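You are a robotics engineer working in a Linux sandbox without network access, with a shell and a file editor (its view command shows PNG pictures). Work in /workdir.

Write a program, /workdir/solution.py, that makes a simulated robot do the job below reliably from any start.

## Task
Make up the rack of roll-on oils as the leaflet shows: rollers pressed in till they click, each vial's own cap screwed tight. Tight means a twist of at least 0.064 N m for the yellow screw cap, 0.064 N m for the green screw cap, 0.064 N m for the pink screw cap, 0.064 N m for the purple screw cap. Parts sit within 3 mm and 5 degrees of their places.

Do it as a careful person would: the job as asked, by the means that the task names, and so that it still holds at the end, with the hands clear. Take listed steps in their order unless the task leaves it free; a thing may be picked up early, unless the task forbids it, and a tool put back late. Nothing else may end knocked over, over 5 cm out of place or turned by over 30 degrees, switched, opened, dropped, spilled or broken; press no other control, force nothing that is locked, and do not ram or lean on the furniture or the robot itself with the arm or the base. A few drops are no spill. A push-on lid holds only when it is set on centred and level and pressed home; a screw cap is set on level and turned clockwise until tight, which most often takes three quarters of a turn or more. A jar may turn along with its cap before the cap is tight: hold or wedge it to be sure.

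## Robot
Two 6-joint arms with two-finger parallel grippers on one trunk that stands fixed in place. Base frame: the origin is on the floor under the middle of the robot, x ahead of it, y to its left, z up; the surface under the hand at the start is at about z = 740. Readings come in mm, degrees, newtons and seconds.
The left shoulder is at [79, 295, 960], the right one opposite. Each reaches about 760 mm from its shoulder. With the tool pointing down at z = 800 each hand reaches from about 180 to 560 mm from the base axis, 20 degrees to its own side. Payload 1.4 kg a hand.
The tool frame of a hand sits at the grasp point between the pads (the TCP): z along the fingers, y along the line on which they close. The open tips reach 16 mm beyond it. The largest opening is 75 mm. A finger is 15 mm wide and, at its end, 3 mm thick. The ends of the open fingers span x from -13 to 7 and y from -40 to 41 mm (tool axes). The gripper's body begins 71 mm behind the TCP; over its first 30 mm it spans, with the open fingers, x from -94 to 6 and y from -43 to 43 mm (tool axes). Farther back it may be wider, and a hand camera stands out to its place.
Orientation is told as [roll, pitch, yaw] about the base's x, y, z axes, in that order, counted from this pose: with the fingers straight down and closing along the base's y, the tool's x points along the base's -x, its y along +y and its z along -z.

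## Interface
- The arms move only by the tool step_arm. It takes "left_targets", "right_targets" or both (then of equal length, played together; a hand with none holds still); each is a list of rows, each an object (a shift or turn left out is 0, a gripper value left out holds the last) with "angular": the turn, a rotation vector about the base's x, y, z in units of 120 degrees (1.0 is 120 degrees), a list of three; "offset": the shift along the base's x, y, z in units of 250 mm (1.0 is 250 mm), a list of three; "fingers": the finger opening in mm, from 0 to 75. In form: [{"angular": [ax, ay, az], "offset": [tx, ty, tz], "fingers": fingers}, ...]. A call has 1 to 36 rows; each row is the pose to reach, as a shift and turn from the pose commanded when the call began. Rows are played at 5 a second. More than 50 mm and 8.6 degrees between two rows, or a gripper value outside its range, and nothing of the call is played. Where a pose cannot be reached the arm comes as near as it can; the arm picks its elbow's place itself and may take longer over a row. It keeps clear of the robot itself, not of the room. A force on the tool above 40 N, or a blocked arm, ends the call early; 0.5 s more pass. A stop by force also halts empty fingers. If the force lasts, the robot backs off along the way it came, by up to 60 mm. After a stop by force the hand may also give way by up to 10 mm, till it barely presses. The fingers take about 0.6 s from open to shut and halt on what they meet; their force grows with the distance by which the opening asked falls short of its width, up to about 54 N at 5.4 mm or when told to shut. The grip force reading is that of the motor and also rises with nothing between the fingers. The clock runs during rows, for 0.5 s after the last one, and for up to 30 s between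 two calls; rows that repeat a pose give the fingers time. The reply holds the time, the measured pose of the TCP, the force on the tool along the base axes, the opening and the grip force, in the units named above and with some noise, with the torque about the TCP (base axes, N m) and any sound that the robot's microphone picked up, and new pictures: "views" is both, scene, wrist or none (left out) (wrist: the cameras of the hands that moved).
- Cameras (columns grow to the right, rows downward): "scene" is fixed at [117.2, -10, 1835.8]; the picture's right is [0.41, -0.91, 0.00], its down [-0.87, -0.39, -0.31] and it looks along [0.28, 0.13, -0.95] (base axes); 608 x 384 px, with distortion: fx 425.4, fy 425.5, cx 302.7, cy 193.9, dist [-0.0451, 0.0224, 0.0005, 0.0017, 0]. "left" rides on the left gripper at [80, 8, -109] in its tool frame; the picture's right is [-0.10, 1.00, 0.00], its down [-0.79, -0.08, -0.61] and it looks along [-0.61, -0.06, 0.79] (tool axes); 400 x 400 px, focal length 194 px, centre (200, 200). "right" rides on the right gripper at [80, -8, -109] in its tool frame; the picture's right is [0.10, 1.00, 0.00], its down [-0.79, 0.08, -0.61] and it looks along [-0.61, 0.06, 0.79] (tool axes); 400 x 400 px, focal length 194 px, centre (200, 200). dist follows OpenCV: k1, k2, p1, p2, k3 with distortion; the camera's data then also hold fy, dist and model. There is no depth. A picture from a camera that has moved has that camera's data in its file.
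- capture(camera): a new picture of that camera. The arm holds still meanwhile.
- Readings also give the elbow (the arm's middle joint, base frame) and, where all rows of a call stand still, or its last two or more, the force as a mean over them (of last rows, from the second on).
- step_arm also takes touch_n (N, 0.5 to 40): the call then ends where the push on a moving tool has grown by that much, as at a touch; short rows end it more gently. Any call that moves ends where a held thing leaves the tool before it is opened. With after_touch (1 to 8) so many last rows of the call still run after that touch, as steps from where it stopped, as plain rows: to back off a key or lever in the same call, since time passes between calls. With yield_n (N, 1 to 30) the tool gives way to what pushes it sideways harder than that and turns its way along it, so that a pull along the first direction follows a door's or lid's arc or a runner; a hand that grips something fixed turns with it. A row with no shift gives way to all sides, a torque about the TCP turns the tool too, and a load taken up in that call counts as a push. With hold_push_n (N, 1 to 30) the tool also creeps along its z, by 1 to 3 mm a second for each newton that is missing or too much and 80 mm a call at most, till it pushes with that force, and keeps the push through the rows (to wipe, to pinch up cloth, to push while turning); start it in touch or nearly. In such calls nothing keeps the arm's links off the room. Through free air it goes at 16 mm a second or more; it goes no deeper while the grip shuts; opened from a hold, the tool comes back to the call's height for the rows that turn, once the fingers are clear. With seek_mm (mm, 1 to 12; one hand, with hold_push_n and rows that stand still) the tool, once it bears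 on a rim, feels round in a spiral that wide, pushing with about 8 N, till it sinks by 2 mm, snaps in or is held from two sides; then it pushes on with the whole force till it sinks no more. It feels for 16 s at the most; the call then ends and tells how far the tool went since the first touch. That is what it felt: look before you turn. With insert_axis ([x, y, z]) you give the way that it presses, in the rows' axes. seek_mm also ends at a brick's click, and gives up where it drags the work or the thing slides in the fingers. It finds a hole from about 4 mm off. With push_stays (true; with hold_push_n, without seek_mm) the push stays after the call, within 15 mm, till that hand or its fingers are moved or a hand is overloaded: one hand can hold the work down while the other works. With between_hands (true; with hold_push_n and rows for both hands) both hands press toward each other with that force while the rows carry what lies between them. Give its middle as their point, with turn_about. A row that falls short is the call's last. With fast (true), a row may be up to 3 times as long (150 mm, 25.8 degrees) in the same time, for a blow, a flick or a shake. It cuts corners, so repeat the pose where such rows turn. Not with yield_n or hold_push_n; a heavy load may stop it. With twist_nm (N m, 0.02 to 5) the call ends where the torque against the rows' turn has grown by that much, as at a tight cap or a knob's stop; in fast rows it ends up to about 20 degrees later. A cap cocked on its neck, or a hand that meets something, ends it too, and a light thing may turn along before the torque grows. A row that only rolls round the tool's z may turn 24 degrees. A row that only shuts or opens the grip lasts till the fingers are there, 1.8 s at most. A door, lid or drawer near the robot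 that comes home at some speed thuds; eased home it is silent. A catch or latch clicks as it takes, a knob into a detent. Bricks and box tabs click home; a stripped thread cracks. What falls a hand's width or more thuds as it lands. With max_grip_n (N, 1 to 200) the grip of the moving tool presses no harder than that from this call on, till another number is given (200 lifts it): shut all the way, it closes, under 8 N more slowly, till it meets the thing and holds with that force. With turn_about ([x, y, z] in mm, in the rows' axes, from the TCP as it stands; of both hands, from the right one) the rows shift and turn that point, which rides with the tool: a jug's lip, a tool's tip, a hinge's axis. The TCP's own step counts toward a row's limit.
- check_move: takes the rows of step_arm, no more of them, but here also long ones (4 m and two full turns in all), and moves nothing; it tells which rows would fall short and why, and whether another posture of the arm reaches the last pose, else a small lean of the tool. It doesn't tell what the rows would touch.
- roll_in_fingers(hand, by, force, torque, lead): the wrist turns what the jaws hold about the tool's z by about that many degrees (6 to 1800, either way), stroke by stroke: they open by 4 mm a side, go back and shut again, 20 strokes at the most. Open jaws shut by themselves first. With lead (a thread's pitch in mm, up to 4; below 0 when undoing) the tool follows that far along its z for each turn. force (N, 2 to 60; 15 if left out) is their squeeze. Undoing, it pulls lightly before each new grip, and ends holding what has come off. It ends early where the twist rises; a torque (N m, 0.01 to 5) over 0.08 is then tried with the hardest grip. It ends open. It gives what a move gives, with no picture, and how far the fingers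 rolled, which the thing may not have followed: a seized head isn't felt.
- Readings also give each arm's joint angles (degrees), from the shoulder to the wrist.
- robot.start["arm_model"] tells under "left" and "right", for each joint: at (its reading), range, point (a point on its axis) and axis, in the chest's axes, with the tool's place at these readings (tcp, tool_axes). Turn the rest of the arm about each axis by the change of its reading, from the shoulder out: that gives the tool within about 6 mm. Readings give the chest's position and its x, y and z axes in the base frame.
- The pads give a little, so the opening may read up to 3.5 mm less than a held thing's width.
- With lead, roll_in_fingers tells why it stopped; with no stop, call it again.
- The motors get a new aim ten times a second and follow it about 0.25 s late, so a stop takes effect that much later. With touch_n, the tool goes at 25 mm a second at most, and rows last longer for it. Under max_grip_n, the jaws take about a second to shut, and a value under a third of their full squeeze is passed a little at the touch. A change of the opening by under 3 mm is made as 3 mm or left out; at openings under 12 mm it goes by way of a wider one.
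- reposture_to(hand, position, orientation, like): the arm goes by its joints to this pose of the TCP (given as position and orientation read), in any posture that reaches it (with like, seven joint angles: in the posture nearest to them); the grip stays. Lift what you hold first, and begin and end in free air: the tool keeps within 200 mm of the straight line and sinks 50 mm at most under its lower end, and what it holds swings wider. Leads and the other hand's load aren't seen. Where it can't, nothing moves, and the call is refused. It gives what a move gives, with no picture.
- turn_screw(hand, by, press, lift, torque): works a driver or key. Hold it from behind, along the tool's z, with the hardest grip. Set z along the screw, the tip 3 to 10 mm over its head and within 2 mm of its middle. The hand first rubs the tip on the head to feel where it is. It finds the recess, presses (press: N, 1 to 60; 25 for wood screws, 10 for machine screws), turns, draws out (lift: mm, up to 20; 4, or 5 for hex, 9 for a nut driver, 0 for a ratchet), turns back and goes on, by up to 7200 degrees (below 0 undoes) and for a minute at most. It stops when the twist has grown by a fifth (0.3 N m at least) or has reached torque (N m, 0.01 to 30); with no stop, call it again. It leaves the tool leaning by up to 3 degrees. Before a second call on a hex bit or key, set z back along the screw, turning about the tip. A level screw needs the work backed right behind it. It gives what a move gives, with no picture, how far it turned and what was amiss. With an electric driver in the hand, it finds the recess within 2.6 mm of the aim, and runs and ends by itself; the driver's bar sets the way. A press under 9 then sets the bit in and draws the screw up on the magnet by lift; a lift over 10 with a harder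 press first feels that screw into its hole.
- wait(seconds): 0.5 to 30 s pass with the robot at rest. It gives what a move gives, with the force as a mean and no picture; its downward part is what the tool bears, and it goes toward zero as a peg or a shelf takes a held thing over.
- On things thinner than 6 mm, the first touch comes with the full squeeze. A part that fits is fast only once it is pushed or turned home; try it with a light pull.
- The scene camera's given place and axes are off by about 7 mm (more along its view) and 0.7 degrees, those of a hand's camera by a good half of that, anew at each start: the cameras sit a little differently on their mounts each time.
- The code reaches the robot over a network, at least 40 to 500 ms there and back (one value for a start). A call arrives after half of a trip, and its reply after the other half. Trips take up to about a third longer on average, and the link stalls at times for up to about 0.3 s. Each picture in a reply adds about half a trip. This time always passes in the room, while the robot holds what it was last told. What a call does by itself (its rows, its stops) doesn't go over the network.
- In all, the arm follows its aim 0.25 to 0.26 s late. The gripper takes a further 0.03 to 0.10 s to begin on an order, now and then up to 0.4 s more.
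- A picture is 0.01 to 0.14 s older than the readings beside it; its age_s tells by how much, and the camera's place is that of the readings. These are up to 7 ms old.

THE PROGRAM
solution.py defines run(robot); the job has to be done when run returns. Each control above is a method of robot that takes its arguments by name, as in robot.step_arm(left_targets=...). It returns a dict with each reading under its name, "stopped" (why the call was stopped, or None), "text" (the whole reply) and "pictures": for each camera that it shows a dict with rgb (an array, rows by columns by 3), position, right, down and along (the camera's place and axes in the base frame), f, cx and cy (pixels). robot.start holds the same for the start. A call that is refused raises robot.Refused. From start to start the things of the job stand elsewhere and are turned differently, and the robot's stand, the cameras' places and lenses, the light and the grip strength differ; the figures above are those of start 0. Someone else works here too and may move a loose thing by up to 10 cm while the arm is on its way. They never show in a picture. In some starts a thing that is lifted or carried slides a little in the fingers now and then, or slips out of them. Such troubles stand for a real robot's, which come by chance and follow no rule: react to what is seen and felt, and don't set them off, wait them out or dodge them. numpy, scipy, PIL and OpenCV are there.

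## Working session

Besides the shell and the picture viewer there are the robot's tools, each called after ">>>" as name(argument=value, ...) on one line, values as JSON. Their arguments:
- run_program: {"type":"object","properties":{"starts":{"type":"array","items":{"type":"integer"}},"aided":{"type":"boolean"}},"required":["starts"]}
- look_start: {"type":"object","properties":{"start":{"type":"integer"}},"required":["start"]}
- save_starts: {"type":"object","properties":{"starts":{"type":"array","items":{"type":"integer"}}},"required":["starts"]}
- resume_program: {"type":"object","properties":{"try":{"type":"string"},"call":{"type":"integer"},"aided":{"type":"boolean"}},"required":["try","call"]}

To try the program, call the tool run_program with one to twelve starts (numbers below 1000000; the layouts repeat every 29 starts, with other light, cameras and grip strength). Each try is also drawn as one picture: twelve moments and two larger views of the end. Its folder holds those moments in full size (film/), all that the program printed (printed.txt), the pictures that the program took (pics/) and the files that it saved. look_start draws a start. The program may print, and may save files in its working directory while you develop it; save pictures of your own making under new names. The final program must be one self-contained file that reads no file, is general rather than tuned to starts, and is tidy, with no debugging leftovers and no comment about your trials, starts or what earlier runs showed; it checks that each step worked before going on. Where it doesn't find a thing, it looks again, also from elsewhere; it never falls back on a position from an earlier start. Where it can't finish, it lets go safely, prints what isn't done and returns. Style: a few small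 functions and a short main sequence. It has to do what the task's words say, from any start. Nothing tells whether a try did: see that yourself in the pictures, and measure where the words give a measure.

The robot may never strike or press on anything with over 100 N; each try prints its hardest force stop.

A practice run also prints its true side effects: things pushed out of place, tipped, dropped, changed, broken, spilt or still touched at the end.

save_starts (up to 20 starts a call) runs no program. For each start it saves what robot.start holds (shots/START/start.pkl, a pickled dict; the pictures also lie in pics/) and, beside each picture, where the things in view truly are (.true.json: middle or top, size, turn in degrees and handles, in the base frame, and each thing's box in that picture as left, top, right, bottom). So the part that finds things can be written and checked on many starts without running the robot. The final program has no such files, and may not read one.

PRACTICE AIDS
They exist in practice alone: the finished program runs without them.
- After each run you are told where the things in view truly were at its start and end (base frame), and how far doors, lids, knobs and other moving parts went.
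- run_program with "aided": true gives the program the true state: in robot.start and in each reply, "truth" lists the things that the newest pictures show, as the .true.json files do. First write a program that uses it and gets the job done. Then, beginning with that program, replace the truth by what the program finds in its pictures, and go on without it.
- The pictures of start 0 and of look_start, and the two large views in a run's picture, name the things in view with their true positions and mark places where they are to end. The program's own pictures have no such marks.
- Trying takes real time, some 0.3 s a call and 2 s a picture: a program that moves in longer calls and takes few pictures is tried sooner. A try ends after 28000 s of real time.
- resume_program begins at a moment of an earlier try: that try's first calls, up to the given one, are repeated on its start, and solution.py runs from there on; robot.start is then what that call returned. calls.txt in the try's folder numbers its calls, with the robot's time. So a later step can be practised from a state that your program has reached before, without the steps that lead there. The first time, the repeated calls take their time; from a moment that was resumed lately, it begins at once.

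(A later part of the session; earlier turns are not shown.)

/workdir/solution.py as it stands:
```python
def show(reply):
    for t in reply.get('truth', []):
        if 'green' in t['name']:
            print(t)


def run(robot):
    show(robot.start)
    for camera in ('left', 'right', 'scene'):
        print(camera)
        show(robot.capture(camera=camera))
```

>>> resume_program(try="051_start4056", call=431, aided=true)

```text
start 4056: the program ran to its end; ended at 932 s after 3 calls; force stops 0; side effects: none; picture: runs/052_start4056/film.png
truly, at the start (base frame, mm): bamboo base middle [495.0, 30.0, 763.0], turned -90.0 degrees; hole plate middle [595.0, 40.0, 756.0], turned -90.0 degrees; yellow oil vial middle [439.0, 332.0, 786.0], turned -32.0 degrees; green oil vial middle [495.0, 258.0, 786.0], turned -88.0 degrees; pink oil vial middle [575.0, 222.0, 786.0], turned 119.0 degrees; purple oil vial middle [451.0, 201.0, 786.0], turned 9.0 degrees; roller insert middle [643.0, 93.0, 760.0], turned 68.0 degrees; yellow screw cap middle [565.0, -265.0, 763.0], turned 85.0 degrees; roller insert middle [669.0, -92.0, 760.0], turned -4.0 degrees; green screw cap middle [527.0, -175.0, 763.0], turned 59.0 degrees; roller insert middle [548.0, -11.0, 760.0], turned 68.0 degrees; pink screw cap middle [475.0, -150.0, 763.0], turned -90.0 degrees; roller insert middle [657.0, -193.0, 760.0], turned -176.0 degrees; purple screw cap middle [487.0, -267.0, 763.0], turned 113.0 degrees; oil board middle [555.0, 30.0, 744.0], turned -90.0 degrees
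truly, at the end (base frame, mm): bamboo base middle [496.0, 31.0, 763.0], turned -91.0 degrees; hole plate middle [495.0, 31.0, 778.0], turned -91.0 degrees; yellow oil vial middle [496.0, 116.0, 792.0], turned 156.0 degrees; green oil vial middle [496.0, 59.0, 792.0], turned -107.0 degrees; pink oil vial middle [494.0, 3.0, 792.0], turned 79.0 degrees; purple oil vial middle [495.0, -53.0, 792.0], turned -29.0 degrees; yellow screw cap middle [496.0, 116.0, 833.0], turned 136.0 degrees; roller insert middle [495.0, -53.0, 832.0], turned 12.0 degrees; green screw cap middle [496.0, 59.0, 837.0], turned 78.0 degrees; pink screw cap middle [475.0, -150.0, 763.0], turned -90.0 degrees; roller insert middle [494.0, 3.0, 832.0], turned -149.0 degrees; purple screw cap middle [487.0, -267.0, 763.0], turned 113.0 degrees; oil board middle [555.0, 30.0, 744.0], turned -90.0 degrees; roller block middle [610.0, -198.0, 755.0], turned -90.0 degrees; oil leaflet middle [845.0, -16.0, 873.0], turned -92.0 degrees
{'name': 'green oil vial', 'centre': [496.0, 59.0, 792.0], 'size': [29.0, 29.0, 74.0], 'yaw': -107.0, 'tilt': 0, 'foot_top_z': [755.0, 829.0]}
{'name': 'green screw cap', 'centre': [496.0, 59.0, 837.0], 'size': [26.0, 26.0, 29.0], 'yaw': 78.0, 'tilt': 0, 'foot_top_z': [823.0, 852.0]}
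left
{'name': 'green oil vial', 'centre': [496.0, 59.0, 792.0], 'size': [29.0, 29.0, 74.0], 'yaw': -107.0, 'tilt': 0, 'foot_top_z': [755.0, 829.0]}
{'name': 'green screw cap', 'centre': [496.0, 59.0, 837.0], 'size': [26.0, 26.0, 29.0], 'yaw': 78.0, 'tilt': 0, 'foot_top_z': [823.0, 852.0]}
right
{'name': 'green oil vial', 'centre': [496.0, 59.0, 792.0], 'size': [29.0, 29.0, 74.0], 'yaw': -107.0, 'tilt': 0, 'foot_top_z': [755.0, 829.0]}
{'name': 'green screw cap', 'centre': [496.0, 59.0, 837.0], 'size': [26.0, 26.0, 29.0], 'yaw': 78.0, 'tilt': 0, 'foot_top_z': [823.0, 852.0]}
scene
{'name': 'green oil vial', 'centre': [496.0, 59.0, 792.0], 'size': [29.0, 29.0, 74.0], 'yaw': -107.0, 'tilt': 0, 'foot_top_z': [755.0, 829.0]}
{'name': 'green screw cap', 'centre': [496.0, 59.0, 837.0], 'size': [26.0, 26.0, 29.0], 'yaw': 78.0, 'tilt': 0, 'foot_top_z': [823.0, 852.0]}
```

```bash
cd /workdir; cp dev/final_050.py solution.py && cmp dev/final_050.py solution.py && cmp runs/051_start4056/solution.py solution.py && echo "restored; identical to the file that ran in the last tries"; python3 -m py_compile solution.py && echo compiles; grep -nE "open\(|pickle|truth|np\.(load|save)|imwrite|imread" solution.py || echo "no file access, no use of truth"
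```

```text
restored; identical to the file that ran in the last tries
compiles
no file access, no use of truth
```

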